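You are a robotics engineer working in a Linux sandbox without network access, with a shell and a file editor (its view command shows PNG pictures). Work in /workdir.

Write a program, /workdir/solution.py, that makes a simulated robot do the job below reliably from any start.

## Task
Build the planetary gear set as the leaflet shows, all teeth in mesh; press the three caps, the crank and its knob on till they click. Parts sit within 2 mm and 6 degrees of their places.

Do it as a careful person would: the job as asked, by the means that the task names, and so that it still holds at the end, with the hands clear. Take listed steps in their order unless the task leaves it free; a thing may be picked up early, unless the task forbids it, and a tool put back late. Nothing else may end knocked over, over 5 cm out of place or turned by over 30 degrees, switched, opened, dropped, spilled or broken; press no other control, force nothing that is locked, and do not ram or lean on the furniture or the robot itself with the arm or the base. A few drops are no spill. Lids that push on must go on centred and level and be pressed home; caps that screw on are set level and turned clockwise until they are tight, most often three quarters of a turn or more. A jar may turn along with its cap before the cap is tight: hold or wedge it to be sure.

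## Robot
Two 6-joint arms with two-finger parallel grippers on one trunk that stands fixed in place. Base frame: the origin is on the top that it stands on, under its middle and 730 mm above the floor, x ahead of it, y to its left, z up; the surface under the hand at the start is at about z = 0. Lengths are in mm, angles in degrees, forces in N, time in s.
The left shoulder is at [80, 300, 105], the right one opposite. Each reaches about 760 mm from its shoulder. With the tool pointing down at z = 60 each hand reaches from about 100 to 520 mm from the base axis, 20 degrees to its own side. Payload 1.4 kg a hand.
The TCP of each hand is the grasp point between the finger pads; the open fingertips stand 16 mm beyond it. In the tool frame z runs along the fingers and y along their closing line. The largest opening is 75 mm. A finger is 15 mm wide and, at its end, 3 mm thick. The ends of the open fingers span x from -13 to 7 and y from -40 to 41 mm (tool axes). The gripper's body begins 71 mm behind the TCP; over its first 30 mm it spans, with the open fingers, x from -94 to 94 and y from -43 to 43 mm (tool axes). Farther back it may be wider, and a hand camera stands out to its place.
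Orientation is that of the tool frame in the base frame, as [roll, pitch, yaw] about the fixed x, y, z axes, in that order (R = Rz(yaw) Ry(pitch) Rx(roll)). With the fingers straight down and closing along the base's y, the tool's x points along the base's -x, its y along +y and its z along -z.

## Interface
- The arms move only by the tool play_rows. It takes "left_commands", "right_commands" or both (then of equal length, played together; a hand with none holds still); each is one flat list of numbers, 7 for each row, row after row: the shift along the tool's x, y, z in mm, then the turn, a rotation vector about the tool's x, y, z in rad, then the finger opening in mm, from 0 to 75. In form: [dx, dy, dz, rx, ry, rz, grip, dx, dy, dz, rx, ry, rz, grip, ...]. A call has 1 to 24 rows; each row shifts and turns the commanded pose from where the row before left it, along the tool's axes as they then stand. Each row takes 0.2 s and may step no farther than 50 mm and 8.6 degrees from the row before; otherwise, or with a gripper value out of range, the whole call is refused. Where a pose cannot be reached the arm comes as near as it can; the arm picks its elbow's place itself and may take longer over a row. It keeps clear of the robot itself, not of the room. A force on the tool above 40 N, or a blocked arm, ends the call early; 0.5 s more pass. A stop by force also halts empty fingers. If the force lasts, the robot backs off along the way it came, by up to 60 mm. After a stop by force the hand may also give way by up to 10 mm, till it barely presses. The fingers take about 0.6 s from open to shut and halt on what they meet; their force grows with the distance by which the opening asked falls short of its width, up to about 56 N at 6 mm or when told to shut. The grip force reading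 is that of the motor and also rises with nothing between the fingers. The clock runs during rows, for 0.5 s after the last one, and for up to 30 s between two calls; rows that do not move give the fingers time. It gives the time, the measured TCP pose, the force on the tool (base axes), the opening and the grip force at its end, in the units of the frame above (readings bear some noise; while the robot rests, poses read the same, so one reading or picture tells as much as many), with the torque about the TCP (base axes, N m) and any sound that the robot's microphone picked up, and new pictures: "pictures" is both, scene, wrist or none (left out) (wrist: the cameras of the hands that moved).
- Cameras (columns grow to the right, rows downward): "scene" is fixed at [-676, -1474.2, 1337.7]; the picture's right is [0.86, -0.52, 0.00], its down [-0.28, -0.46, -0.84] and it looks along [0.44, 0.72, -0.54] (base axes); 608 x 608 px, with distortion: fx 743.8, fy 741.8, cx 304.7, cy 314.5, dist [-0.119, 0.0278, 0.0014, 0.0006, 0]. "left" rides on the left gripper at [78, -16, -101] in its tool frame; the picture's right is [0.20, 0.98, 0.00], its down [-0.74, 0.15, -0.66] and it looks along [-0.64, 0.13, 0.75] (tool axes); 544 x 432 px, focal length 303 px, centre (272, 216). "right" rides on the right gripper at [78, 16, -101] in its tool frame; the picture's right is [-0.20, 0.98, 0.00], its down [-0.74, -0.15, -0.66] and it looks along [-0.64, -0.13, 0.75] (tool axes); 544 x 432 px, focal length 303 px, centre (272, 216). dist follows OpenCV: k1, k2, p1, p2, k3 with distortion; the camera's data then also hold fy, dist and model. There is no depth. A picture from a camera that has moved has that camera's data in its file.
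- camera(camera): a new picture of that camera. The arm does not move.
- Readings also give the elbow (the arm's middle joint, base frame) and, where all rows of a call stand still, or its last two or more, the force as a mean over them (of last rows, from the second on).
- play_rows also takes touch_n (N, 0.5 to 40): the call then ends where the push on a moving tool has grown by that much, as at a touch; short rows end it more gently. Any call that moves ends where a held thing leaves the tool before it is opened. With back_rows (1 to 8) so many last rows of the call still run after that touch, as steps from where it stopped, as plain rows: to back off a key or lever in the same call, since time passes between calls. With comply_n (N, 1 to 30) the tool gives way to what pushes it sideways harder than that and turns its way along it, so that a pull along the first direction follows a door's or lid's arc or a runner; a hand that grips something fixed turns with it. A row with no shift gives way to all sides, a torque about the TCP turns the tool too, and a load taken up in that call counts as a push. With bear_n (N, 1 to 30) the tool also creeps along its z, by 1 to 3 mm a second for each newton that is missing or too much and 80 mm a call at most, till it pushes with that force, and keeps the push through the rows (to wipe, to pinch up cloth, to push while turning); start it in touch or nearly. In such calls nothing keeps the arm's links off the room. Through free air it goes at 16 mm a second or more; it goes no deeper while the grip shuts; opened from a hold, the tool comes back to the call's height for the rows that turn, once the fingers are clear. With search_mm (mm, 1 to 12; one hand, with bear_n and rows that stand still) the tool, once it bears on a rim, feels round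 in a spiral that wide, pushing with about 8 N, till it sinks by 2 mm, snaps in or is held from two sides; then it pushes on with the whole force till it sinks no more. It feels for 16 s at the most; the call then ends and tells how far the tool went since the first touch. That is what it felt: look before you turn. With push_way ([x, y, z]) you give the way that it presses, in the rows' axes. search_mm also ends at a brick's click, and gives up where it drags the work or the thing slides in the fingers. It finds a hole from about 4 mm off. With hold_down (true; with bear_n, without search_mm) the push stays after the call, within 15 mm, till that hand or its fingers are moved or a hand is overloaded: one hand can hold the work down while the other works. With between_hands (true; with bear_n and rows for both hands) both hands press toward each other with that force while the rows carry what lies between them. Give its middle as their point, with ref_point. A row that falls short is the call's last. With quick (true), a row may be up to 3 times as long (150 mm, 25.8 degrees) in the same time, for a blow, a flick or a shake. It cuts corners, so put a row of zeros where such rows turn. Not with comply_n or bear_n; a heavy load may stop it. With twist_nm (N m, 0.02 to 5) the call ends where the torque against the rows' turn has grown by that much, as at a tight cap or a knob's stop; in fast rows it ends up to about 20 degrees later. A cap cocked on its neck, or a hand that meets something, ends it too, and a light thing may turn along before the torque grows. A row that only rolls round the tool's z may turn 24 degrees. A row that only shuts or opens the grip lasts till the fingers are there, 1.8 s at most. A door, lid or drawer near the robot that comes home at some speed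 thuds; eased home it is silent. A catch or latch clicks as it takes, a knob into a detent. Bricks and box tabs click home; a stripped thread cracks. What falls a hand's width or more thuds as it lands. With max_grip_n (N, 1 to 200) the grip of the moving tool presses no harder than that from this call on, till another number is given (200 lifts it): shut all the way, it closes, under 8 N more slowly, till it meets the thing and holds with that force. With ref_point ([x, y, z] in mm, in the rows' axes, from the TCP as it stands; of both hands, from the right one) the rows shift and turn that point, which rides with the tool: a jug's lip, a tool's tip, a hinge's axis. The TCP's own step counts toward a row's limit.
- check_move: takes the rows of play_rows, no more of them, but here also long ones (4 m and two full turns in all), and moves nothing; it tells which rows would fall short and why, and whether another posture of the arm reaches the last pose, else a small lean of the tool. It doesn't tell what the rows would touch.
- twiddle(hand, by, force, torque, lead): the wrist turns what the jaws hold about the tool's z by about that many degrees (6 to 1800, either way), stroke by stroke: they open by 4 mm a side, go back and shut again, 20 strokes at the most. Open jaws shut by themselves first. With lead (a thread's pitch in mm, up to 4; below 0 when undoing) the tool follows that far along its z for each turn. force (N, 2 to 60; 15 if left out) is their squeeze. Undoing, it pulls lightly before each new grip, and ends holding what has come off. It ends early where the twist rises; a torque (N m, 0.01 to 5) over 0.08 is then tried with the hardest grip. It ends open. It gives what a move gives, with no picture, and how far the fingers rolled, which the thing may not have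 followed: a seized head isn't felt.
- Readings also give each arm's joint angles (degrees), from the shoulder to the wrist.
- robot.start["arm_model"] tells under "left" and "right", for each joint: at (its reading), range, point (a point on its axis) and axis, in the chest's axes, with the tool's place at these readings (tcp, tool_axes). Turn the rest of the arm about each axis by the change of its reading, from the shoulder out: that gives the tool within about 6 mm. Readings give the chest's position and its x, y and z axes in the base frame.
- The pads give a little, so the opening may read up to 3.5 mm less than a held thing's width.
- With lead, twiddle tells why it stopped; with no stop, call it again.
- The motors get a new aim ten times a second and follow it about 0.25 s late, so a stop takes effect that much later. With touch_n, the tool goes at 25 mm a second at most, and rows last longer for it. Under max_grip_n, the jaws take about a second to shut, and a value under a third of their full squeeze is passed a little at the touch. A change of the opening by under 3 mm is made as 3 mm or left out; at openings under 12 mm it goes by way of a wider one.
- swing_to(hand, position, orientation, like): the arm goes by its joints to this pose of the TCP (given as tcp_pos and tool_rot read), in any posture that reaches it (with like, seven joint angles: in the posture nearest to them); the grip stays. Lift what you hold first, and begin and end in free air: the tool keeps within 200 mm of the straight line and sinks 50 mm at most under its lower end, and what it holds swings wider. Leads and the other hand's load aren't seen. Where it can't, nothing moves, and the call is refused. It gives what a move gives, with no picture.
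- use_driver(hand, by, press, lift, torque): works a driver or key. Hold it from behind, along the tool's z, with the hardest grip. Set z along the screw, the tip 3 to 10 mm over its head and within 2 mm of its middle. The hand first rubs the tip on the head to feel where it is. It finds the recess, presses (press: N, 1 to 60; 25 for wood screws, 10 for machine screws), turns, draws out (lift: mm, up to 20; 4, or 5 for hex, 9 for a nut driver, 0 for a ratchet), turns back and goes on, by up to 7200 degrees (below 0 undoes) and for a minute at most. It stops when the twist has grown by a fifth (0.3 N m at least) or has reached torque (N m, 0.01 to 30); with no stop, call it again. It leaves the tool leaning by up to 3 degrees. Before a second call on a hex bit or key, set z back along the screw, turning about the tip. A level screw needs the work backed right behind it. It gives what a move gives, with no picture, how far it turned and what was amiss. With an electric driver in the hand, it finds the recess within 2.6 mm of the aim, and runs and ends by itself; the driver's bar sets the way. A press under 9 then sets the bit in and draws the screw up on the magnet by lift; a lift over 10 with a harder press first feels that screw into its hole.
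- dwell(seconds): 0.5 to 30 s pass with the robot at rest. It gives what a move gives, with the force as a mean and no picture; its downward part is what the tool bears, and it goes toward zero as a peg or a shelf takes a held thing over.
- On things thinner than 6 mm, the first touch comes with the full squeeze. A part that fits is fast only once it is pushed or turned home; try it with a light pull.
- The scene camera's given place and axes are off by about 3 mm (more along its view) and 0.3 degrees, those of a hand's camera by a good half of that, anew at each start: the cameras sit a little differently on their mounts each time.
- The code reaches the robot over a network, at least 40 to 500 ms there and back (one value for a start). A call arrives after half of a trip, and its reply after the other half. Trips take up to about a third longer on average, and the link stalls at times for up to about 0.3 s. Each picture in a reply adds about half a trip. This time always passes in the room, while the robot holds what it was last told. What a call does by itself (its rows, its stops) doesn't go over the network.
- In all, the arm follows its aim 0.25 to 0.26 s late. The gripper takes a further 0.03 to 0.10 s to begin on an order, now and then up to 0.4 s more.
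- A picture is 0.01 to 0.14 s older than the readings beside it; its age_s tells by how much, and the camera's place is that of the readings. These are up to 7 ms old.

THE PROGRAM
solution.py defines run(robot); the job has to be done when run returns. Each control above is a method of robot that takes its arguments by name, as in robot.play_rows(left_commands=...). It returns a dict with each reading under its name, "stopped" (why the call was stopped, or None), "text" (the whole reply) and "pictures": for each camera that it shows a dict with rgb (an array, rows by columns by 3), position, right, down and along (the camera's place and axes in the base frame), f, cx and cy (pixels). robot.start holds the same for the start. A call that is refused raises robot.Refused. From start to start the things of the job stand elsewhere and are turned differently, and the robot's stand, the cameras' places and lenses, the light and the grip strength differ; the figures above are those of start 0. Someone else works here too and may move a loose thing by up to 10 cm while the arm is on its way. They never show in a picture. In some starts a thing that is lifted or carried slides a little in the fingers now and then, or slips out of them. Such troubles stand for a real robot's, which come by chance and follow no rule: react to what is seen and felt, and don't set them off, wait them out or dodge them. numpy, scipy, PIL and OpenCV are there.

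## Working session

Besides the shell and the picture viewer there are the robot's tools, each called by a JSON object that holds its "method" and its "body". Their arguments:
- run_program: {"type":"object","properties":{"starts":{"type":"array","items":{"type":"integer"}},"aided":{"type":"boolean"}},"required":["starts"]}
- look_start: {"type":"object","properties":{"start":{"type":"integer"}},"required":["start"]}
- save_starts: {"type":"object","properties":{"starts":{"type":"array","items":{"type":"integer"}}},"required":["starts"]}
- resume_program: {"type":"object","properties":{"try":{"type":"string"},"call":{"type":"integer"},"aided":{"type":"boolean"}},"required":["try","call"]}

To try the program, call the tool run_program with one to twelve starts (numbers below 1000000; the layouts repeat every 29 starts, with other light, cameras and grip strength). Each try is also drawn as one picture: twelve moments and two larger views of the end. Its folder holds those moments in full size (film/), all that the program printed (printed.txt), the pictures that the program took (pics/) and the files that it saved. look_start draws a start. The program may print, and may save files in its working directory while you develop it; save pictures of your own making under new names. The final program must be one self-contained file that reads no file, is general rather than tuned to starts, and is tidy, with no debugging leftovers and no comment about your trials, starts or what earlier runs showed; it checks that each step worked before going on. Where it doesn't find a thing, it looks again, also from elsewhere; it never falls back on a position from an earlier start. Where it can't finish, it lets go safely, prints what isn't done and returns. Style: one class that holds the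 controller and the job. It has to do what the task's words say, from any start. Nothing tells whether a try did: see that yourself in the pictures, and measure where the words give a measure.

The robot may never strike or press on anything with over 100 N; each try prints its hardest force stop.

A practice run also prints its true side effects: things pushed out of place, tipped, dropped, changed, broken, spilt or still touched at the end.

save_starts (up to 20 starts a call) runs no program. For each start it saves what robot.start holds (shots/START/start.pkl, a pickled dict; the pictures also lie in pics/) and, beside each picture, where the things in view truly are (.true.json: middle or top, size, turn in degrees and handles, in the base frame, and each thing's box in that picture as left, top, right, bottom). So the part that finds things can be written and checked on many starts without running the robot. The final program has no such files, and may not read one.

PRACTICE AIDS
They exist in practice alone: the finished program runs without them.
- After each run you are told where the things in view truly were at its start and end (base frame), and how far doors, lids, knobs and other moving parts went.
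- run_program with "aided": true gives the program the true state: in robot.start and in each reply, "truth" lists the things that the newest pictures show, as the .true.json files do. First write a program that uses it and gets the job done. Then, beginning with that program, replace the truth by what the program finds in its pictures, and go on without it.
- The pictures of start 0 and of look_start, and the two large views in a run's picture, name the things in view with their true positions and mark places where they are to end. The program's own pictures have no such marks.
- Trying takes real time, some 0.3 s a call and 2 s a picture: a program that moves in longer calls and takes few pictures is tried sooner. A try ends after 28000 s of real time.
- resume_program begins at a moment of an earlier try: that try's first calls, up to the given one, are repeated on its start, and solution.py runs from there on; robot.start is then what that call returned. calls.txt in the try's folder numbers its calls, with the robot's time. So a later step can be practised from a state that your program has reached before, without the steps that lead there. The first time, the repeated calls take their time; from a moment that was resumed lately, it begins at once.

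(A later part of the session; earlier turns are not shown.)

```bash
cd /workdir && cat runs/017_start3/dev.txt | cut -c1-230; ls runs/017_start3 | head -20; cat lg.py pic.py dbg.py
```

```text
[28 47] SURVEY 1 sightings 63 cpu 14
[28 47]     base (403.1,67.8,0.0 h8.9 t0.0) 5.88 [ 0.66 -0.66]
[28 47]     ring gear (433.7,227.6,0.0 h12.3 t0.0) 2.85 
[28 47]     planet carrier (422.5,-69.6,0.0 h95.8 t0.0) 5.35 
[28 47]     sun gear (183.3,-95.6,0.0 h23.8 t0.0) 3.84 [ 0.22 -0.1  -0.12]
[28 47]     crank (262.8,-141.2,0.0 h112.3 t0.0) 3.51 
[28 47]     planet gear (331.7,-44.8,0.0 h11.6 t0.0) 5.2 
[28 47]     planet gear (333.9,-115.7,0.0 h22.1 t0.0) 4.11 
[28 47]     planet gear (396.1,-201.9,0.0 h11.0 t0.0) 4.01 
[28 47]     pin cap (387.9,-146.8,0.0 h-4.3 t0.0) 2.65 
[28 47]     pin cap (473.7,-160.2,0.0 h5.2 t0.0) 1.74 
[28 47]     pin cap (292.6,-219.5,0.0 h7.1 t0.0) 1.56 
[28 47]     crank knob (274.2,124.3,20.0 h-29.3 t180.0) 3.29 [ 0. -0.]
[28 47]     left [ 0.53 -0.82  0.27 -0.3   0.71 -1.92  0.05  0.04 -0.12  0.01 -0.31  0.01  0.11] [-0.62  1.51  3.1   0.09  0.09 -0.02]
[28 47]     right [-1.08 -0.26  0.24  0.75 -0.59 -4.05  0.04  0.03 -0.37 -0.01  0.33 -0.04  2.75] [-0.55  1.07  0.22 -0.08  0.14  0.04]
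[28 47] PLAN ring gear (433.7,227.6,0.0 h12.3 t0.0) left (481,244,18 yaw-73 pitch-0) rest None cpu 14
[30 64]   find (431.9,228.4,0.0 h12.3 t0.0) moved 2.0 
[35 69]   find (432.4,229.0,0.0 h12.6 t0.0) moved 0.8 
[39 72]   find (432.4,229.6,0.0 h12.7 t0.0) moved 0.6 
[44 77]   load [ 0.1   0.14 -0.79 -0.11  0.41 -5.1 ] 0.95/409 SLID 
[46 81]   load [-0.05 -0.03  0.04 -0.   -0.08  0.03] 0.94/403  
[46 81]   set (397.8,69.5,0.6 h8.7 t0.1) 0.88/164 [] [ 1.27 -1.27]
[51 86]   load [ 0.07  0.07 -0.01 -0.03  0.08  0.02] 0.92/396  
[51 86]   set (398.7,69.8,0.9 h9.1 t0.3) 0.98/97 [] [ 1.72 -1.72]
[56 90]   load [ 0.01 -0.   -0.02 -0.02 -0.02  0.01] 0.92/395  
[56 90]   set (398.7,69.9,0.8 h9.2 t0.2) 1.00/93 [] [ 2.17 -2.17]
[57 91]   lined (0.0,0.0,8.0 h30.0 t0.0) (433,106,32 yaw-51 pitch0) [ 0.27  0.12  6.9   0.04 -0.08 -0.05]
[60 94]   lowered 0.4 [ 0.37 -0.71  1.11 -0.32 -0.26 -0.05]
[63 97]   set (398.0,69.6,0.4 h8.7 t0.1) 0.93/127 0.91/525 [30.4] [ 2.53 -2.53]
[63 97] SEAT ring gear 0.8 False
[63 97] PLAN planet gear (331.7,-44.8,0.0 h11.6 t0.0) left (331,-45,20 yaw27 pitch-0) rest None cpu 16
[65 103]   find (329.8,-42.3,0.0 h11.9 t0.0) moved 3.2 
[70 108]   find (330.2,-42.5,0.0 h11.9 t0.0) moved 0.4 
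[73 111]   find (331.3,-42.0,0.0 h11.9 t0.0) moved 1.1 
[78 116]   load [-0.49  0.29 -0.23 -0.08 -0.53  0.1 ] 0.95/105  
[81 126]   load [ 0.37  0.03 -0.14  0.26  0.53  0.17] 0.97/103  
[81 126]   set (398.4,70.0,0.5 h9.4 t0.1) 1.00/87 0.85/398 [30.0] [ 2.66 -2.66]
[86 130]   load [-0.18  0.05  0.09  0.04  0.12  0.05] 0.95/100  
[86 130]   set (399.1,69.8,0.6 h9.3 t0.1) 0.99/89 0.86/398 [30.0] [ 2.83 -2.83]
[95 137]   load [ 0.01 -0.02 -0.02  0.09 -0.08  0.06] 0.94/99  
[95 137]   set (398.8,69.1,0.5 h9.2 t0.2) 0.99/87 0.84/392 [30.0] [ 3. -3.]
[102 143]   lined (-15.0,-26.0,8.0 h-135.0 t0.0) (389,43,58 yaw-110 pitch0) [ 0.19  0.07 30.84 -0.04 -0.04  0.02]
[107 149]   lowered 7.8 [-0.49  0.14  7.79  0.02  0.15  0.22]
[111 153]   set (397.8,70.2,0.7 h8.9 t0.1) 1.00/97 0.85/419 0.89/147 [29.2, -139.3] 
[111 153] SEAT planet gear 0.5 False
[111 153] PLAN planet gear (331.3,-114.0,0.0 h22.6 t0.0) left (331,-114,20 yaw-172 pitch-5) rest None cpu 19
[113 156]   find (331.5,-112.0,0.0 h22.2 t0.0) moved 2.0 
[122 164]   find (332.4,-112.3,0.0 h22.6 t0.0) moved 0.9 
[131 172]   find (332.0,-112.5,0.0 h22.7 t0.0) moved 0.4 
[135 177]   load [-0.47  0.24 -0.23 -0.37 -0.13 -0.56] 1.00/116  
[138 185]   load [-0.15  0.17 -0.01  0.36  0.68  0.78] 0.90/107  
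[138 185]   set (398.3,72.1,-0.1 h8.7 t0.3) 0.76/115 0.88/395 0.93/40 [29.5, -140.3] 
[146 192]   load [ 0.1   0.04 -0.07 -0.01  0.03  0.08] 0.92/106  
[146 192]   set (398.7,71.3,0.0 h8.7 t0.2) 0.75/114 0.88/360 0.84/36 [29.5, -140.1] 
[152 197]   lined (-15.0,26.0,8.0 h133.6 t0.0) (379,96,58 yaw-52 pitch-4) [ 0.07  0.21 30.11 -0.12 -0.14  0.  ]
[158 204]   lowered 7.2 [0.09 0.3  8.38 0.11 0.18 0.11]
[161 206]   set (397.5,71.6,-0.2 h8.8 t0.2) 0.79/115 0.86/324 0.94/47 0.75/129 [29.6, -139.4, 133.8] 
[161 206] SEAT planet gear -0.7 False
[161 206] PLAN planet gear (394.9,-198.0,0.0 h11.5 t0.0) right (390,-200,18 yaw26 pitch20) rest None cpu 22
[166 222]   find (395.5,-197.7,0.0 h11.8 t0.0) moved 0.7 
[170 226]   find (395.6,-198.3,0.0 h11.7 t0.0) moved 0.6 
[173 229]   find (395.2,-198.4,0.0 h11.7 t0.0) moved 0.4 
[177 233]   load [ 0.24 -0.3  -0.16  0.06 -0.86  0.29] 0.76/64  
[180 243]   load [ 0.01 -0.02 -0.04 -0.48  0.   -0.04] 0.91/75  
[180 243]   set (396.5,70.8,0.6 h9.0 t0.4) 1.00/48 0.91/286 0.84/76 0.75/90 [29.4, -139.0, 133.8] 
[184 247]       ['touch_n'] 3 z 62.2 F [1.4, 1.7, -0.7] o 31.5 stopped in row 3 (right hand): the force on the tool changed by as much as was asked; the commanded pose now lies on the row's line, as far along as the tool got stopp
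[184] >> Setback: something is in the way of the right hand
[186 249]   load [-0.16 -0.02  0.02  0.21  0.36 -0.01] 0.89/70  
[186 249]   set (396.8,70.9,0.3 h9.0 t0.3) 0.96/51 0.91/285 0.83/84 0.80/115 [29.4, -139.1, 134.0] 
[190 252]   load [ 0.22  0.09  0.    0.47 -1.04  0.03] 0.84/69  
[190 252]   set (397.6,69.9,0.4 h8.9 t0.4) 1.00/60 0.94/278 0.81/89 0.76/108 [29.3, -139.0, 134.3] 
[199 260]   load [ 0.03  0.01 -0.02  0.07 -0.04  0.05] 0.84/69  
[199 260]   set (397.8,69.8,0.3 h8.9 t0.4) 0.98/60 0.97/269 0.80/95 0.69/102 [29.3, -138.9, 134.4] 
[207 267]   lined (30.0,0.0,8.0 h13.0 t0.0) (423,71,53 yaw37 pitch18) [-1.4  -1.49 26.91 -0.32  0.42  0.01]
[217 277]   lowered 7.9 [-0.17 -0.22 10.31 -0.27  0.34  0.01]
[220 280]   set (396.9,70.3,-0.1 h8.8 t0.2) 0.79/41 0.95/265 0.86/87 0.78/111 0.83/113 [28.5, -138.9, 133.4, 8.0] 
[220 280] SEAT planet gear 0.5 False
[220 280] PLAN sun gear (183.3,-95.6,0.0 h23.8 t0.0) left (181,-97,32 yaw24 pitch-0) rest None cpu 25
[225 297]   find (183.7,-93.2,0.0 h24.4 t0.0) moved 2.5 [ 0.28 -0.13 -0.15]
[232 304]   find (184.5,-93.2,0.0 h24.3 t0.0) moved 0.8 [ 0.31 -0.19 -0.13]
[236 307]   find (184.2,-93.5,0.0 h24.3 t0.0) moved 0.4 [ 0.34 -0.25 -0.09]
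[241 312]   load [ 0.3   0.49 -0.53  0.18  1.75  1.53] 0.97/99  [ 0.5  -0.27 -0.23]
[244 321]   load [ 0.05 -0.01  0.01 -0.26 -0.22 -0.09] 0.86/87  [ 0.55 -0.27 -0.29]
[244 321]   set (397.4,70.9,0.0 h8.5 t0.3) 0.92/135 0.91/359 0.93/78 0.77/154 0.85/119 [28.4, -138.7, 133.3, 7.7] 
[249 326]   load [-0.07 -0.07  0.17 -0.1   0.28  0.57] 0.96/95  [ 0.63 -0.27 -0.36]
[249 326]   set (397.3,70.0,0.1 h8.5 t0.4) 0.90/146 0.91/336 0.84/58 0.74/133 0.77/85 [28.5, -139.2, 133.4, 7.5] 
[253 329]   load [ 0.02  0.01 -0.02  0.19  0.08 -0.17] 0.90/89  [ 0.75 -0.31 -0.44]
[253 329]   set (396.9,69.9,0.1 h8.6 t0.5) 0.91/143 0.93/348 0.78/58 0.74/132 0.78/87 [28.5, -139.2, 133.3, 7.3] 
[260 335]   lined (0.0,0.0,8.0 h-85.5 t0.0) (396,72,64 yaw-75 pitch2) [ 0.    0.22 25.1  -0.03  0.01  0.05]
[263 339]   wiggle 1.2 5 [0.  0.4 2.8] 56.3
[265 345]   wiggle 2.4 10 [0.5 0.  5.7] 56.0
[268 351]   lowered 15.7 [-1.87  0.42 19.24  0.32  1.14  0.12]
[269] >> Setback: the sun gear did not go on
[271 356]   load [ 0.03  0.04 -0.06 -0.19 -0.56  0.02] 0.99/98  [ 0.88 -0.32 -0.56]
[271 356]   set (397.4,70.3,-0.0 h8.6 t0.4) 0.83/137 0.93/402 0.79/126 0.75/138 0.95/18 [29.0, -138.9, 133.9, 7.3] 
[276 361]   load [ 0.03  0.02 -0.08  0.06 -0.24 -0.51] 0.95/97  [ 1.04 -0.33 -0.71]
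[276 361]   set (397.0,69.0,-0.1 h8.2 t0.3) 0.83/131 0.92/394 0.84/129 0.76/130 0.00/0 [29.3, -138.6, 133.9, 7.3] 
[285 368]   load [ 0.09  0.01 -0.1  -0.11 -0.15 -0.18] 0.91/93  [ 1.19 -0.36 -0.83]
[285 368]   set (396.9,70.1,0.3 h8.5 t0.4) 0.66/105 0.91/387 0.81/117 0.72/126 0.88/14 [29.0, -138.8, 133.5, 7.3] 
[285 368]   lined (0.0,0.0,8.0 h-25.7 t0.0) (395,70,63 yaw-16 pitch1) [-0.05 -0.11 24.07  0.23 -0.16 -0.28]
[288 373]   wiggle 1.2 5 [ 5.5 -3.6  5.9] 56.6
[290 378]   wiggle 2.4 10 [1.6 0.1 7.2] 56.3
[293 385]   lowered 15.7 [ 0.15  0.55 27.7   0.1  -0.04  0.43]
[296] >> Setback: the sun gear did not go on
[298 390]   load [-0.14 -0.07  0.14 -0.12  0.36  0.12] 0.93/94  [ 1.32 -0.4  -0.92]
[298 390]   set (397.1,70.6,-0.2 h8.7 t0.3) 0.97/146 0.91/411 0.78/149 0.80/128 0.00/0 [28.6, -138.8, 133.5, 7.3] 
[302 394]   load [-0.11  0.04  0.08  0.14 -0.    0.01] 0.92/93  [ 1.41 -0.39 -1.02]
[302 394]   set (397.5,70.7,-0.2 h8.6 t0.3) 0.91/131 0.93/392 0.73/128 0.77/107 0.79/15 [28.6, -138.8, 133.4, 7.3] 
[305 397]   lined (0.0,0.0,8.0 h4.4 t0.0) (395,70,63 yaw14 pitch1) [ 0.3  -0.08 25.16  0.08 -0.23  0.02]
[311 404]   lowered 0.3 [-0.1  -0.02  1.27  0.09  0.07 -0.17]
[314 407]   set (396.1,70.5,-0.1 h8.7 t0.2) 0.88/122 0.90/415 0.74/115 0.76/105 0.77/60 0.69/107 [28.4, -139.0, 131.6, 8.9, 4.6] 
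[314 407] SEAT sun gear -0.2 False
[314 407] PLAN planet carrier (420.7,-65.6,0.0 h96.2 t0.0) right (395,-85,17 yaw36 pitch10) rest None cpu 30
[319 422]   find (419.4,-66.7,0.0 h96.2 t0.0) moved 1.7 
[325 429]   find (420.0,-67.0,0.0 h96.1 t0.0) moved 0.7 
[328 431]   find (420.7,-67.3,0.0 h95.9 t0.0) moved 0.8 
[333 437]   load [ 0.24 -0.14 -0.03 -0.08  0.04 -0.05] 0.98/48  
[335 442]   load [ 0.03  0.08  0.   -0.01  0.05  0.18] 0.98/48  
[335 442]   set (394.4,70.5,0.2 h8.9 t0.2) 0.94/151 0.93/301 0.58/68 0.66/69 0.88/43 0.52/53 [28.3, -138.8, 131.7, 10.3, 4.5] 
[338 446]       ['touch_n'] 5 z 86.4 F [-1.0, -1.5, -0.3] o 15.2 stopped in row 3 (right hand): the force on the tool changed by as much as was asked; the commanded pose now lies on the row's line, as far along as the tool got sto
[338] >> Setback: something is in the way of the right hand
[340 447]   load [ 0.1  -0.12 -0.03 -0.02 -0.07 -0.05] 0.94/46  
[340 447]   set (395.5,70.1,0.4 h8.7 t0.3) 0.84/134 0.94/288 0.61/73 0.71/69 0.86/51 0.49/43 [28.2, -138.7, 131.5, 10.1, 4.5] 
[347 454]       ['touch_n'] 4 z 80.3 F [-0.1, -0.6, -0.8] o 15.2 stopped in row 3 (right hand): the force on the tool changed by as much as was asked; the commanded pose now lies on the row's line, as far along as the tool got sto
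[347] >> Setback: something is in the way of the right hand
[349 455]   load [-0.08  0.16  0.04  0.08  0.04  0.14] 0.96/47  
[349 455]   set (395.5,70.1,0.4 h8.7 t0.2) 0.90/145 0.95/294 0.57/68 0.66/63 0.90/52 0.46/41 [28.2, -138.6, 131.3, 10.4, 4.5] 
[350 456]       ['touch_n'] 4 z 79.5 F [0.0, 0.2, 0.0] o 15.2 stopped in row 2 (right hand): the force on the tool changed by as much as was asked; the commanded pose now lies on the row's line, as far along as the tool got stoppe
[350] >> Setback: something is in the way of the right hand
[352 458]   load [ 0.    0.04 -0.01 -0.01  0.03 -0.01] 0.94/46  
[352 458]   set (396.1,69.5,0.1 h8.6 t0.2) 0.88/144 0.96/307 0.59/69 0.69/71 0.86/49 0.50/52 [28.4, -139.0, 130.9, 10.0, 4.5] 
[354 460]       ['touch_n'] 5 z 82.9 F [-2.6, -2.4, -1.6] o 15.2 stopped in row 3 (right hand): the force on the tool changed by as much as was asked; the commanded pose now lies on the row's line, as far along as the tool got sto
[354] >> Setback: something is in the way of the right hand
[356 461]   load [-0.04  0.06  0.02  0.04  0.08  0.06] 0.98/48  
[356 461]   set (396.3,69.2,0.3 h8.6 t0.2) 0.89/144 0.94/297 0.60/71 0.68/67 0.86/51 0.51/47 [28.4, -138.9, 131.8, 10.0, 4.5] 
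[357 463]       ['touch_n'] 4 z 78.3 F [3.0, 3.2, 1.7] o 15.2 stopped in row 3 (right hand): the force on the tool changed by as much as was asked; the commanded pose now lies on the row's line, as far along as the tool got stoppe
[357] >> Setback: something is in the way of the right hand
[359 464]   load [ 0.05 -0.24  0.01 -0.08 -0.13 -0.2 ] 1.00/49  
[359 464]   set (394.9,70.3,0.7 h8.8 t0.2) 0.90/148 0.93/287 0.59/68 0.67/65 0.92/47 0.51/44 [28.3, -139.0, 131.5, 10.2, 4.5] 
[362 468]       ['touch_n'] 3 z 79.1 F [-4.9, -5.6, -2.7] o 15.2 stopped in row 2 (right hand): the force on the tool changed by as much as was asked; the commanded pose now lies on the row's line, as far along as the tool got sto
[362] >> Setback: something is in the way of the right hand
[364 469]   load [-0.07  0.22 -0.02  0.19  0.08  0.13] 1.00/49  
[364 469]   set (395.2,70.4,0.1 h8.7 t0.2) 0.95/152 0.94/299 0.60/71 0.67/68 0.88/50 0.50/51 [28.4, -139.2, 131.5, 10.1, 4.5] 
[368 473]   load [ 0.06 -0.25  0.03 -0.25 -0.18 -0.16] 0.86/42  
[368 473]   set (395.2,71.5,0.9 h8.7 t0.3) 0.90/143 0.95/265 0.57/64 0.61/51 0.89/33 0.31/19 [28.3, -139.1, 131.4, 9.1, 4.5] 
[376 480]   lined (0.0,0.0,20.0 h120.0 t0.0) (383,41,64 yaw69 pitch10) [-0.37 -0.28 26.12  0.02  0.04  0.01]
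[378 483]   wiggle 1.2 5 [3.6 3.1 5.8] 62.8
[380 488]   wiggle 2.4 10 [1.1 0.5 3.9] 62.4
[383 495]   lowered 21.2 [-0.62 -1.64 20.34 -1.13  1.13  0.  ]
[384] >> Setback: the planet carrier did not go on
[386 498]   load [-0.08  0.2   0.11  0.04  0.09  0.07] 0.90/44  
[386 498]   set (395.1,70.7,0.3 h8.8 t0.1) 0.84/134 0.94/289 0.63/76 0.61/59 0.92/49 0.46/38 [28.3, -139.1, 131.6, 10.1, 4.5] 
[390 501]   load [ 0.02 -0.11 -0.17 -0.11  0.07  0.19] 0.82/41  
[390 501]   set (395.5,70.1,0.8 h8.8 t0.3) 0.91/143 0.93/261 0.58/65 0.72/57 0.95/35 0.36/20 [28.3, -138.9, 131.3, 9.4, 4.5] 
[393 504]   load [ 0.06 -0.06  0.13  0.01 -0.29 -0.28] 0.84/41  
[393 504]   set (396.0,69.4,0.5 h8.6 t0.2) 0.91/144 0.95/271 0.59/64 0.68/57 0.90/36 0.34/21 [28.4, -139.1, 131.2, 9.7, 4.5] 
[401 511]   lined (0.0,0.0,20.0 h120.0 t0.0) (385,41,66 yaw69 pitch10) [ 0.85  1.59 28.47  0.53 -0.48 -0.02]
[406 517]   lowered 0.5 [ 0.08 -0.19  0.46 -0.07  0.13 -0.16]
[409 520]   set (395.8,69.7,0.1 h8.6 t0.3) 0.88/141 0.95/302 0.59/66 0.72/41 0.90/44 0.95/42 0.82/120 [28.2, -139.2, 131.5, 9.5, 5.9, 120.1] 
[409 520] SEAT planet carrier 0.4 False
[409 520] PLAN pin cap (386.2,-144.7,0.0 h18.0 t0.0) right (385,-145,18 yaw18 pitch-0) rest None cpu 39
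[411 524]   find (385.8,-145.3,0.0 h25.3 t0.0) moved 0.8 
[416 529]   find (385.0,-143.5,0.0 h5.8 t0.0) moved 2.0 
[421 533]   find (385.4,-143.6,0.0 h25.7 t0.0) moved 0.3 
[426 538]   load [ 0.17 -0.04  0.17  0.    0.    0.04] 1.00/9  
[429 546]   load [ 0.01 -0.03 -0.08 -0.   -0.04  0.02] 0.78/7  
[429 546]   set (394.1,69.5,0.2 h8.7 t0.3) 0.99/161 0.86/347 0.72/76 0.91/32 0.61/60 0.97/36 0.85/188 [28.5, -139.4, 130.9, 9.6, 3.9, 120.0] 
[434 552]   load [ 0.06  0.27 -0.02 -0.03  0.19 -0.25] 0.67/6  
[434 552]   set (394.2,69.5,0.7 h8.5 t0.5) 0.99/154 0.89/336 0.74/68 0.89/25 0.60/58 0.97/35 0.84/151 [28.6, -138.9, 131.2, 9.6, 3.3, 120.1] 
[435 553]   lined (-15.0,-26.0,29.7 h150.0 t0.0) (385,42,57 yaw158 pitch0) [ 0.11  0.2   8.69  0.16 -0.37  0.1 ]
[437 556]   wiggle 1.2 5 [1.7 1.2 2.7] 56.6
[438 560]   lowered 0.3 [ 0.58  0.57  0.28  0.37 -0.15 -0.41]
[439 562]       [] 10 z 47.3 F [0.4, 0.2, 16.4] o 12.9  heard: snap
[440 564]   press 16 F [0.36, 0.34, 16.07] peak [-2.6 -0.4 -4.7] after [-0.6 -0.5 -0.7 -0.3  0.4  0.2] SNAP
[443 567]   set (393.9,69.9,-0.2 h8.7 t0.5) 0.99/150 0.92/394 0.73/66 0.89/25 0.64/61 0.97/38 0.87/158 1.00/36 [28.6, -139.0, 130.9, 9.8, 3.4, 119.8] 
[443 567] SEAT pin cap -0.4 True
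[443 567] PLAN pin cap (471.7,-157.4,0.0 h4.3 t0.0) right (471,-156,18 yaw109 pitch-15) rest None cpu 42
[445 570]   find (471.7,-158.2,0.0 h11.2 t0.0) moved 0.8 
[450 575]   find (471.2,-156.8,0.0 h4.1 t0.0) moved 1.5 
[456 580]   find (471.0,-156.4,0.0 h11.4 t0.0) moved 0.4 
[460 584]   load [ 0.02  0.09  0.12  0.01 -0.65 -0.07] 0.75/6  
[462 589]   load [ 0.19  0.15  0.03 -0.05  0.09 -0.35] 1.00/8  
[462 589]   set (395.5,70.0,1.2 h8.4 t0.1) 1.00/117 0.89/465 0.89/116 0.86/67 0.94/148 1.00/14 0.85/190 1.00/36 [28.9, -139.0, 131.6, 9.4, 3.4, 120.0] 
[465 592]   load [ 0.22  0.05  0.04 -0.05 -0.15 -0.23] 0.75/6  
[465 592]   set (394.7,70.0,0.8 h8.4 t0.2) 0.98/108 0.90/448 0.81/100 0.86/55 0.94/150 1.00/16 0.81/147 0.92/33 [28.9, -138.9, 132.1, 9.4, 3.4, 119.9] 
[473 600]   lined (-15.0,26.0,29.7 h45.0 t0.0) (375,94,58 yaw157 pitch-16) [ 0.27  0.02  9.62 -0.1   0.08 -0.36]
[479 606]   lowered 0.7 [-0.19 -0.1   3.12 -0.18  0.12 -0.28]
[480 608]       [] 10 z 48.3 F [-0.1, 0.4, 15.3] o 12.5  heard: snap
[481 610]   press 16 F [0.3, 0.34, 15.87] peak [-3.2  0.9 -7.7] after [-0.5  0.2 -2.7  0.1  0.6 -0.2] SNAP
[484 613]   set (393.6,70.8,0.7 h8.6 t0.2) 1.00/129 0.90/450 0.81/111 0.90/77 0.93/148 1.00/14 0.87/158 1.00/36 0.88/23 [28.9, -138.7, 132.0, 9.6, 3.4, 120.0] 
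[484 613] SEAT pin cap -0.2 True
[484 613] PLAN pin cap (295.1,-217.8,0.0 h16.6 t0.0) right (297,-217,18 yaw17 pitch-20) rest None cpu 45
[484] >> rip):
           ~~~~~~~~~^^^^^^^^^^^^^^^^^
  File "solution.py", line 1307, in pick
    self.travel(arm, self.joints_to_read(arm, shift(z=LIFT) @ part.pose @ grip))
    ~~~~~~~~~~~^^^^^^^^^^^^^^^^^^^^^^^^^^^^^^^^^^^^^^^^^^^^^^^^^^^^^^^^^^^^^^^^^
  File "solution.py", line 844, in travel
    stopped = self.play(arm, [chain(arm.side, posture)[2] for posture in best])
  File "solution.py", line 778, in play
    self.take_readings(self.robot.play_rows(**commands, **options))
                       ~~~~~~~~~~~~~~~~~~~~^^^^^^^^^^^^^^^^^^^^^^^
  File "solution.py", line 1582, in f
    rep=getattr(s.r,name)(**k); s.n+=1; s.t=rep.get('clock',s.t)
           ~~~~~~~~~~~~^^
Refused: row 11 steps farther than a row can; nothing moved

[484 613] END cpu 45
calls.txt
dev.txt
film
film.png
log.pkl
look1.pkl
look11.pkl
look110.pkl
look112.pkl
look121.pkl
look13.pkl
look130.pkl
look134.pkl
look137.pkl
look145.pkl
look15.pkl
look160.pkl
look165.pkl
look169.pkl
look17.pkl
import pickle,sys,numpy as np
L=pickle.load(open(sys.argv[1]+'/log.pkl','rb'))
for i in range(int(sys.argv[2]),int(sys.argv[3])+1):
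    e=L[i]; a=e['_args']
    if e['_name']!='play_rows': print(i,e['_name']); continue
    h='left' if 'left_commands' in a else 'right'; r=np.array(a[h+'_commands']).reshape(-1,7)
    print(i,e['clock'],h[0],len(r),r[:,:3].sum(0).round(1),np.degrees(r[:,3:6].sum(0)).round(1),r[-1,6],{k:v for k,v in a.items() if 'comm' not in k and k!='push_way'},e[h+'_tcp_pos'],e[h+'_tool_rot'],'F',e[h+'_wrist_force'],e[h+'_opening'],e[h+'_grip_force'],e['stopped'] or '',e.get('heard',''))
"pic.py run cols scale call[:x0,y0,x1,y1]..."
import sys,glob,os,cv2,numpy as np
def pics(run):
    calls=[int(l.split()[0]) for l in open(run+'/calls.txt') if 'camera' in l]
    files=sorted((f for f in glob.glob(run+'/pics/*.png') if not os.path.basename(f).startswith('000')),key=lambda f:int(os.path.basename(f).split('_')[0]))
    return dict(zip(calls,files))
def rundir(s): return s if '/' in s else glob.glob('/workdir/runs/%03d_start%s'%(int(s.split('.')[0]),s.split('.')[1]))[0]
if __name__=='__main__':
    cols,sc=int(sys.argv[1]),float(sys.argv[2]); ims=[]
    for a in sys.argv[3:]:
        if '.' in a: P=pics(rundir(a)); continue
        n,*c=a.split(':'); n=max(k for k in P if k<=int(n)); im=cv2.imread(P[n])
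        x0,y0,x1,y1=map(int,c[0].split(',')) if c and c[0] else (172,70,372,270) if c else (0,0,544,340)
        im=im[y0:y1,x0:x1][::-1,::-1]; im=(255*(im/255.)**.8).astype('u1')
        im=cv2.resize(im,None,fx=sc,fy=sc,interpolation=cv2.INTER_CUBIC if sc>=1 else cv2.INTER_AREA); cv2.putText(im,str(n),(3,14),0,0.5,(255,0,255),1); ims.append(im)
    H=max(i.shape[0] for i in ims);W=max(i.shape[1] for i in ims)
    ims=[np.pad(i,((0,H-i.shape[0]),(0,W-i.shape[1]),(0,0))) for i in ims]
    while len(ims)%cols: ims.append(ims[0]*0)
    cv2.imwrite('/workdir/v/a.png',np.vstack([np.hstack(ims[i:i+cols]) for i in range(0,len(ims),cols)]))
import glob,json,os
exec(open('/workdir/clean.py').read()+open('/workdir/wrap.py').read())
from pic import pics,rundir
src=open('/workdir/off.py').read(); exec(src[src.index('def sheet'):src.index('def svviews')])
class Replay:
    Refused=Exception
    def __init__(s,run,n): s.run=run; s.n=n; s.log=pickle.load(open(run+'/log.pkl','rb')); s.start=s.log[0]; s.files=pics(run)
    def picture(s,n):
        f=s.files[n]; d=json.load(open(f[:-3]+'json')); d['rgb']=cv2.imread(f)[...,::-1].copy(); d.update(s.log[n].get('_cam',{})); return d
    def camera(s,camera):
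        s.n+=1
        while s.n not in s.files: s.n+=1
        return {'pictures':{camera:s.picture(s.n)}}
    def play_rows(s,**k):
        if s.log[s.n+1]['_name']=='play_rows': s.n+=1
        n=s.n
        while s.log[n].get('_name','play_rows')!='play_rows': n-=1
        return s.log[n]
def at(run,n):
    "state before camera call n -> g, arm"
    global P,OUT
    run=rundir(run); r=Replay(run,n-1); P=Proxy(r); P.n=n-1; OUT=sys.stdout
    g=loadstate(f'{run}/look{n-1}.pkl'); return g,g.arms['right' in r.files[n]]
def looks(run): return sorted(pics(rundir(run)))
def gray(v,m,box,size=420):
    w=Record(**v.__dict__); w.image=np.dstack([m*255]*3); return w
```

```bash
cd /workdir && for s in 5 6 7; do echo ==== $s; grep -v -E "  (load|set|find) " runs/017_start$s/dev.txt | grep -v -E "^\s|^$|^Refused" | cut -c1-170 | sed 's/stopped in row.*//' ; done
```

```text
==== 5
[28 53] SURVEY 1 sightings 50 cpu 14
[28 53]     base (406.7,-35.2,0.0 h1.4 t0.0) 5.46 [ 0.58 -0.58]
[28 53]     ring gear (381.8,265.0,0.0 h1.6 t0.0) 1.78 
[28 53]     planet carrier (251.5,210.4,0.0 h37.7 t0.0) 1.49 
[28 53]     sun gear (205.2,-30.2,0.0 h63.8 t0.0) 2.87 [ 0.23 -0.07 -0.16]
[28 53]     crank (134.1,-42.6,0.0 h80.2 t0.0) 1.52 
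[28 53]     planet gear (418.5,-151.5,0.0 h22.4 t0.0) 3.09 
[28 53]     planet gear (220.3,-187.2,0.0 h2.0 t0.0) 2.88 
[28 53]     planet gear (280.1,-61.1,0.0 h12.4 t0.0) 2.86 
[28 53]     pin cap (276.1,29.0,0.0 h3.5 t0.0) 2.46 
[28 53]     pin cap (481.0,107.4,0.0 h0.5 t0.0) 2.26 
[28 53]     pin cap (238.6,116.1,0.0 h3.1 t0.0) 2.15 
[28 53]     crank knob (303.5,-254.3,7.5 h-61.7 t90.0) 2.92 [ 0.03 -0.03]
[28 53]     left [ 0.99 -1.19  0.94  2.05  1.3   3.19  0.06  0.07  0.19  0.   -0.22  2.93  1.7 ] [ 0.55 -0.25 -2.58  0.09  0.01 -0.04]
[28 53]     right [-0.58 -0.17  0.33  3.75 -0.11 -3.22  0.08  0.05 -0.51  0.    0.23 -2.91  3.55] [ 1.5   0.91  1.16 -0.13  0.12  0.03]
[28 53] PLAN ring gear (381.8,265.0,0.0 h1.6 t0.0) left (431,269,18 yaw97 pitch-0) rest None cpu 15
[73 127]   lined (0.0,0.0,8.0 h150.0 t0.0) (360,-12,36 yaw-115 pitch-0) [-0.93 -0.97 10.03 -0.15 -0.06 -0.33]
[81 136]   lowered 1.1 [1.07 0.52 5.01 0.04 0.04 0.36]
[84 139] SEAT ring gear 1.0 False
[84 139] PLAN planet gear (418.1,-148.6,0.0 h22.1 t0.0) right (417,-149,20 yaw37 pitch-0) rest None cpu 17
[116 190]   lined (-15.0,26.0,8.0 h107.8 t0.0) (389,-11,58 yaw124 pitch2) [ 0.38 -0.34 29.51  0.07  0.05 -0.17]
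[120 196]   lowered 3.2 [-0.64 -0.34  3.22  0.03  0.15  0.13]
[123 199] SEAT planet gear 0.3 False
[123 199] PLAN planet gear (220.3,-187.2,0.0 h2.0 t0.0) right (218,-188,19 yaw17 pitch5) rest None cpu 19
[153 246]       ['touch_n'] 4 z 75.3 F [0.1, -0.9, -0.9] o 32.0 
[153] >> Setback: something is in the way of the right hand
[162] >> Setback: the right hand was stopped
[173 268]       ['touch_n'] 3 z 69.2 F [-2.0, -1.6, -1.7] o 32.0 
[173] >> Setback: something is in the way of the right hand
[177 273]       ['touch_n'] 2 z 70.1 F [-1.4, -1.8, -1.7] o 32.0 
[177] >> Setback: something is in the way of the right hand
[195 291]   lined (30.0,0.0,8.0 h-22.4 t0.0) (431,-36,58 yaw-6 pitch5) [-0.39 -0.65 29.85 -0.09  0.1   0.02]
[200 298]   lowered 8.3 [ 0.09  0.12  8.29  0.25 -0.26 -0.02]
[203 301] SEAT planet gear 0.4 False
[203 301] PLAN planet gear (279.2,-60.9,0.0 h12.4 t0.0) left (280,-60,19 yaw27 pitch-10) rest None cpu 23
[232 349]       ['touch_n'] 3 z 72.5 F [-7.6, 4.2, -2.5] o 32.0 
[232] >> Setback: something is in the way of the left hand
[247 365]   lined (-15.0,-26.0,8.0 h38.4 t0.0) (387,-61,58 yaw54 pitch-11) [-0.73  0.06 29.41 -0.01  0.27  0.14]
[249 368]   wiggle 1.2 5 [ 0.7 -0.3  2.7] 60.8
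[251 374]   wiggle 2.4 10 [-1.9  2.6  3.2] 60.3
[253 379]   lowered 7.7 [ 0.03  1.02  7.75  0.38 -0.05  0.22]
[256 382] SEAT planet gear -0.7 False
[256 382] PLAN sun gear (203.9,-29.2,0.0 h63.5 t0.0) right (203,-32,32 yaw63 pitch-0) rest None cpu 27
[295 443]   lined (0.0,0.0,8.0 h-54.3 t0.0) (397,-32,61 yaw-53 pitch0) [-1.29  0.1  21.86 -0.17  0.25  0.12]
[300 450]   lowered 1.3 [-0.22  0.05  2.22  0.05 -0.07  0.02]
[304 454] SEAT sun gear -0.5 False
[304 454] PLAN planet carrier (251.5,210.4,0.0 h37.7 t0.0) left (229,220,17 yaw-22 pitch-5) rest None cpu 31
[324 495]       ['touch_n'] 5 z 76.5 F [-0.3, 0.3, 0.2] o 15.0 
[324] >> Setback: something is in the way of the left hand
[328 500]       ['touch_n'] 4 z 80.6 F [-1.3, 1.8, -0.2] o 15.0 
[328] >> Setback: something is in the way of the left hand
[332 505]       ['touch_n'] 4 z 72.2 F [-0.5, 1.8, -0.4] o 15.0 
[332] >> Setback: something is in the way of the left hand
[341 515]   lined (0.0,0.0,20.0 h120.0 t0.0) (390,-53,62 yaw61 pitch-5) [ 0.27  0.09 23.88  0.13  0.12  0.08]
[347 523]   lowered 0.3 [-0.   -0.28  0.86 -0.03 -0.14  0.21]
[350 526] SEAT planet carrier 0.7 False
[350 526] PLAN pin cap (274.4,28.1,0.0 h13.0 t0.0) left (273,28,18 yaw13 pitch-0) rest None cpu 35
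[384 574]   lined (-15.0,26.0,29.7 h45.0 t0.0) (386,-6,55 yaw46 pitch-0) [ 0.09  0.8   7.78 -0.05  0.23  0.19]
[386 576]   lowered -0.8 [-0.34 -0.03 -0.82  0.02  0.01  0.08]
[387 579]       [] 10 z 46.7 F [-0.5, 0.1, 15.6] o 12.9  heard: snap
[388 581]   press 16 F [-0.59, 0.24, 15.31] peak [-0.7  0.9 -4.3] after [ 0.7  0.4 -0.6  0.   0.   0.3] SNAP
[391 584] SEAT pin cap -0.4 True
[391 584] PLAN pin cap (239.2,115.9,0.0 h-22.4 t0.0) right (238,116,18 yaw-22 pitch-0) rest None cpu 39
[406] >> Setback: the pin cap is no longer there
[437 679] SURVEY 2 sightings 208 cpu 47
[437 679]     base (401.8,-32.1,0.0 h1.3 t0.0) 5.46 [ 3.26 -3.26]
[437 679]     crank (529.2,191.8,0.0 h93.1 t0.0) 0.26 
[437 679]     pin cap (479.7,106.8,0.0 h4.0 t0.0) 1.1 
[437 679]     pin cap (239.3,114.8,0.0 h-11.8 t0.0) 0.96 
[437 679]     crank knob (303.9,-252.2,7.5 h-61.6 t90.0) 2.05 [ 0.02 -0.02]
[437 679]     left [ 1.19 -0.72  0.32  3.06  1.58  3.29  0.07 -0.05  0.29  0.5  -0.16  0.79 -2.54] [ 0.55 -0.25 -2.58  0.09  0.01 -0.04]
[437 679]     right [-0.56 -0.17  1.32  3.65  0.11 -3.28  0.04 -0.11  0.31 -0.31  0.16 -0.78 -1.01] [ 1.5   0.91  1.16 -0.13  0.12  0.03]
[437 679] PLAN pin cap (239.3,114.8,0.0 h-11.8 t0.0) right (238,115,18 yaw-12 pitch-0) rest None cpu 47
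[454] >> Setback: the pin cap is no longer there
[485 779] SURVEY 3 sightings 222 cpu 55
[485 779]     base (408.1,-36.0,0.0 h1.2 t0.0) 5.46 [ 3.26 -3.26]
[485 779]     crank (134.7,-44.4,0.0 h79.9 t0.0) 1.49 
[485 779]     pin cap (238.9,114.4,0.0 h-4.0 t0.0) 2.26 
[485 779]     pin cap (478.9,105.5,0.0 h-7.8 t0.0) 1.76 
[485 779]     crank knob (303.2,-256.9,7.5 h-61.4 t90.0) 3.02 [ 0.03 -0.03]
[485 779]     left [ 1.17 -0.8   0.4   3.12  1.54  3.3   0.07 -0.07  0.24  0.59 -0.16  0.68 -2.87] [ 0.55 -0.25 -2.58  0.09  0.01 -0.04]
[485 779]     right [-0.58 -0.22  1.38  3.64  0.11 -3.3   0.04 -0.11  0.29 -0.26  0.16 -0.66 -0.97] [ 1.5   0.91  1.16 -0.13  0.12  0.03]
[485 779] PLAN pin cap (238.9,114.4,0.0 h-4.0 t0.0) right (237,115,18 yaw-4 pitch-0) rest None cpu 56
[513 834]   lined (30.0,0.0,29.7 h135.0 t0.0) (433,-33,57 yaw136 pitch-0) [ 0.77  0.5   7.14 -0.19 -0.08  0.26]
[521 844]   lowered 1.2 [-1.37 -0.51  3.5  -0.74  0.63  0.05]
[522 846]       [] 10 z 48.1 F [-0.9, -0.8, 11.8] o 12.9  heard: snap
[523 848]   press 16 F [-0.67, -1.04, 12.71] peak [ -5.1   1.5 -11.7] after [-2.2  1.  -6.1 -0.1  1.  -0.1] SNAP
[526 851] SEAT pin cap -0.7 True
[526 851] PLAN pin cap (480.1,105.1,0.0 h4.1 t0.0) left (480,106,18 yaw-131 pitch-5) rest None cpu 59
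[528] >> rip):
[528 860] END cpu 59
==== 6
[28 48] SURVEY 1 sightings 49 cpu 14
[28 48]     base (373.4,-60.2,0.0 h96.9 t0.0) 7.3 [ 0.71 -0.71]
[28 48]     ring gear (405.2,221.5,0.0 h2.2 t0.0) 1.28 
[28 48]     planet carrier (162.1,52.8,0.0 h63.5 t0.0) 1.52 
[28 48]     sun gear (421.2,-211.7,0.0 h61.4 t0.0) 4.09 [ 0.09 -0.03 -0.06]
[28 48]     crank (395.6,-304.6,0.0 h-106.6 t0.0) 0.63 
[28 48]     planet gear (237.4,7.8,0.0 h9.2 t0.0) 5.06 
[28 48]     planet gear (176.2,-165.4,0.0 h-2.2 t0.0) 2.42 
[28 48]     planet gear (120.9,-78.9,0.0 h-0.3 t0.0) 1.46 
[28 48]     pin cap (399.3,78.4,0.0 h1.3 t0.0) 4.26 
[28 48]     pin cap (354.2,-226.7,0.0 h7.8 t0.0) 3.23 
[28 48]     pin cap (271.9,148.4,0.0 h6.2 t0.0) 2.54 
[28 48]     crank knob (244.3,-47.7,7.5 h-46.1 t90.0) 3.32 [ 0.05 -0.05]
[28 48]     left [ 1.1  -1.29  0.28 -0.91  3.56  0.14  0.07  0.08  0.08  0.01 -0.19  1.15  0.46] [-1.19  0.71  1.24  0.08  0.1  -0.02]
[28 48]     right [ 0.55 -0.48 -0.01 -0.39  1.5   3.14  0.04  0.03 -0.16  0.01  0.19 -1.15  1.17] [-0.4   0.71 -2.46 -0.04  0.12  0.02]
[28 48] PLAN ring gear (405.2,221.5,0.0 h2.2 t0.0) left (455,226,18 yaw97 pitch-0) rest None cpu 14
[81] >> Setback: the ring gear does not line up
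[92 135]   lined (0.0,0.0,8.0 h20.0 t0.0) (347,-17,32 yaw-144 pitch-0) [-0.22  0.22  7.38 -0.07  0.02  0.  ]
[102 145]   lowered 0.9 [-1.48  2.97  3.13  0.47  0.8   0.25]
[106 149] SEAT ring gear 0.5 False
[106 149] PLAN planet gear (236.5,8.1,0.0 h9.3 t0.0) right (236,8,20 yaw24 pitch-0) rest None cpu 18
[141 201]   lined (30.0,0.0,8.0 h-14.5 t0.0) (368,-31,58 yaw97 pitch0) [ 0.6   0.61 30.96  0.38  0.03  0.09]
[146 208]   lowered 3.2 [-0.5  -0.87  3.17 -0.25  0.13 -0.21]
[149 211] SEAT planet gear 0.2 False
[149 211] PLAN planet gear (176.2,-165.4,0.0 h-2.2 t0.0) right (175,-166,20 yaw13 pitch-0) rest None cpu 21
[186 256]   lined (-15.0,-26.0,8.0 h-139.8 t0.0) (396,-71,57 yaw-27 pitch0) [ 0.03 -0.26 30.72 -0.06 -0.21  0.09]
[192 263]   lowered 6.0 [-0.52 -0.36  7.03 -0.01  0.22 -0.  ]
[195 266] SEAT planet gear 0.2 False
[195 266] PLAN planet gear (121.8,-77.8,0.0 h-0.3 t0.0) right (122,-78,20 yaw45 pitch-5) rest None cpu 23
[223 301]   lined (-15.0,26.0,8.0 h-108.4 t0.0) (343,-78,57 yaw34 pitch-6) [-0.22 -0.15 30.38 -0.07  0.03  0.13]
[235 313]   lowered 8.6 [ 0.34 -0.14 13.7  -0.01  0.1   0.02]
[238 316] SEAT planet gear 7.2 False
[238 316] PRESS_ON planet gear 7.160088638315972
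[249 330]   wiggle 1 8 [3.  0.2 3.8] 37.3
[253 338] SEAT planet gear 0.0 False
[253 338] PLAN sun gear (422.0,-211.4,0.0 h61.2 t0.0) right (421,-214,32 yaw61 pitch-0) rest None cpu 27
[282 374]   lined (0.0,0.0,8.0 h34.8 t0.0) (369,-61,66 yaw132 pitch-1) [ 0.19 -0.02 24.69 -0.04 -0.09  0.  ]
[288 381]   lowered 1.0 [-0.15 -0.32  1.66 -0.07  0.07  0.3 ]
[291 384] SEAT sun gear -0.1 False
[291 384] PLAN planet carrier (161.9,50.2,0.0 h63.5 t0.0) right (172,71,17 yaw64 pitch-0) rest None cpu 31
[293] >> Setback: the planet carrier is no longer there
[324 450] SURVEY 2 sightings 170 cpu 38
[324 450]     base (368.1,-58.6,0.0 h96.9 t0.0) 7.3 [ 4.47 -4.47]
[324 450]     crank (394.8,-302.7,0.0 h-106.0 t0.0) 0.39 
[324 450]     pin cap (354.6,-226.6,0.0 h-3.8 t0.0) 2.96 
[324 450]     pin cap (399.1,77.5,0.0 h-6.7 t0.0) 1.73 
[324 450]     pin cap (273.1,146.7,0.0 h0.1 t0.0) 1.11 
[324 450]     crank knob (247.6,-49.0,7.5 h-46.2 t90.0) 2.43 [ 0.03 -0.03]
[324 450]     left [ 0.75 -1.22 -0.87 -0.03  3.31 -0.25  0.1   0.07  0.37 -0.31 -0.16  0.09 -5.09] [-1.19  0.71  1.24  0.08  0.1  -0.02]
[324 450]     right [ 0.86 -0.16  1.44 -0.25  2.05  3.55  0.02 -0.3   0.93  0.81  0.17 -0.08 -1.43] [-0.4   0.71 -2.46 -0.04  0.12  0.02]
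[324] >> Setback: the planet carrier is not to be seen
[353 510] SURVEY 3 sightings 190 cpu 50
[353 510]     base (369.0,-58.8,0.0 h97.1 t0.0) 7.3 [ 4.47 -4.47]
[353 510]     planet carrier (111.1,-20.4,0.0 h68.5 t0.0) 1.56 
[353 510]     crank (407.4,-306.0,0.0 h-102.0 t0.0) 0.39 
[353 510]     pin cap (398.8,77.6,0.0 h1.9 t0.0) 4.49 
[353 510]     pin cap (353.7,-226.4,0.0 h3.7 t0.0) 2.5 
[353 510]     pin cap (272.5,147.5,0.0 h5.3 t0.0) 1.89 
[353 510]     crank knob (244.9,-47.3,7.5 h-45.1 t90.0) 4.99 [ 0.04 -0.04]
[353 510]     left [ 0.74 -1.36 -0.77 -0.13  3.31 -0.28  0.1   0.09  0.28 -0.3  -0.15 -0.17 -4.82] [-1.19  0.71  1.24  0.08  0.1  -0.02]
[353 510]     right [ 0.86 -0.31  1.51 -0.23  2.01  3.56  0.03 -0.3   0.88  0.86  0.15  0.17 -1.63] [-0.4   0.71 -2.46 -0.04  0.12  0.02]
[353 510] PLAN planet carrier (111.1,-20.4,0.0 h68.5 t0.0) right (121,6,17 yaw69 pitch-0) rest None cpu 50
[391 568]   lined (0.0,0.0,20.0 h0.0 t0.0) (364,-31,62 yaw96 pitch2) [-0.13 -0.35 23.5  -0.08  0.04 -0.04]
[397 576]   lowered 1.7 [-0.06 -0.37  3.61 -0.17 -0.06  0.06]
[400 579] SEAT planet carrier 1.2 False
[400 579] PLAN pin cap (353.7,-226.4,0.0 h3.7 t0.0) right (352,-226,18 yaw4 pitch-0) rest None cpu 53
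[400] >> grip):
[400 579] END cpu 53
==== 7
[28 45] SURVEY 1 sightings 52 cpu 14
[28 45]     base (442.6,206.4,0.0 h90.4 t0.0) 2.9 [ 0.45 -0.45]
[28 45]     ring gear (160.8,47.4,0.0 h11.6 t0.0) 1.62 
[28 45]     planet carrier (264.9,271.7,0.0 h83.7 t0.0) 2.74 
[28 45]     sun gear (300.3,-32.0,0.0 h-2.6 t0.0) 2.76 [ 0.24 -0.13 -0.11]
[28 45]     crank (255.6,-265.3,0.0 h-153.9 t0.0) 1.79 
[28 45]     planet gear (400.7,-55.4,0.0 h1.6 t0.0) 5.35 
[28 45]     planet gear (334.3,-231.5,0.0 h10.1 t0.0) 3.11 
[28 45]     planet gear (521.2,-271.0,0.0 h3.3 t0.0) 2.72 
[28 45]     pin cap (407.7,-8.1,0.0 h-4.6 t0.0) 3.37 
[28 45]     pin cap (443.7,-79.0,0.0 h0.2 t0.0) 3.18 
[28 45]     pin cap (376.7,-259.3,0.0 h-1.0 t0.0) 1.41 
[28 45]     crank knob (255.8,-129.1,7.5 h-91.8 t90.0) 4.98 [ 0.02 -0.02]
[28 45]     left [ 0.45 -0.57 -0.32 -4.41  1.75  7.04  0.01  0.04  0.26  0.01 -0.15  2.99 -0.14] [ 0.76 -0.13  0.76  0.09 -0.01 -0.07]
[28 45]     right [-0.77  0.88 -1.63 -2.19 -0.    0.18 -0.04 -0.01 -0.11  0.01  0.15 -3.01  1.63] [-3.95 -0.77  2.24 -0.1   0.05  0.03]
[28 45] PLAN ring gear (160.8,47.4,0.0 h11.6 t0.0) left (208,63,18 yaw-73 pitch-0) rest None cpu 14
[70 103]   lined (0.0,0.0,8.0 h30.0 t0.0) (411,245,31 yaw32 pitch-0) [-0.67 -0.3   7.12  0.22  0.01 -0.28]
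[73 107]   lowered -0.6 [-1.02  0.16  0.42 -0.01  0.24  0.01]
[76 109] SEAT ring gear 0.0 False
[76 109] PLAN planet gear (400.7,-55.4,0.0 h1.6 t0.0) left (400,-52,19 yaw-73 pitch15) rest None cpu 16
[76] >> grip):
[76 109] END cpu 16
```

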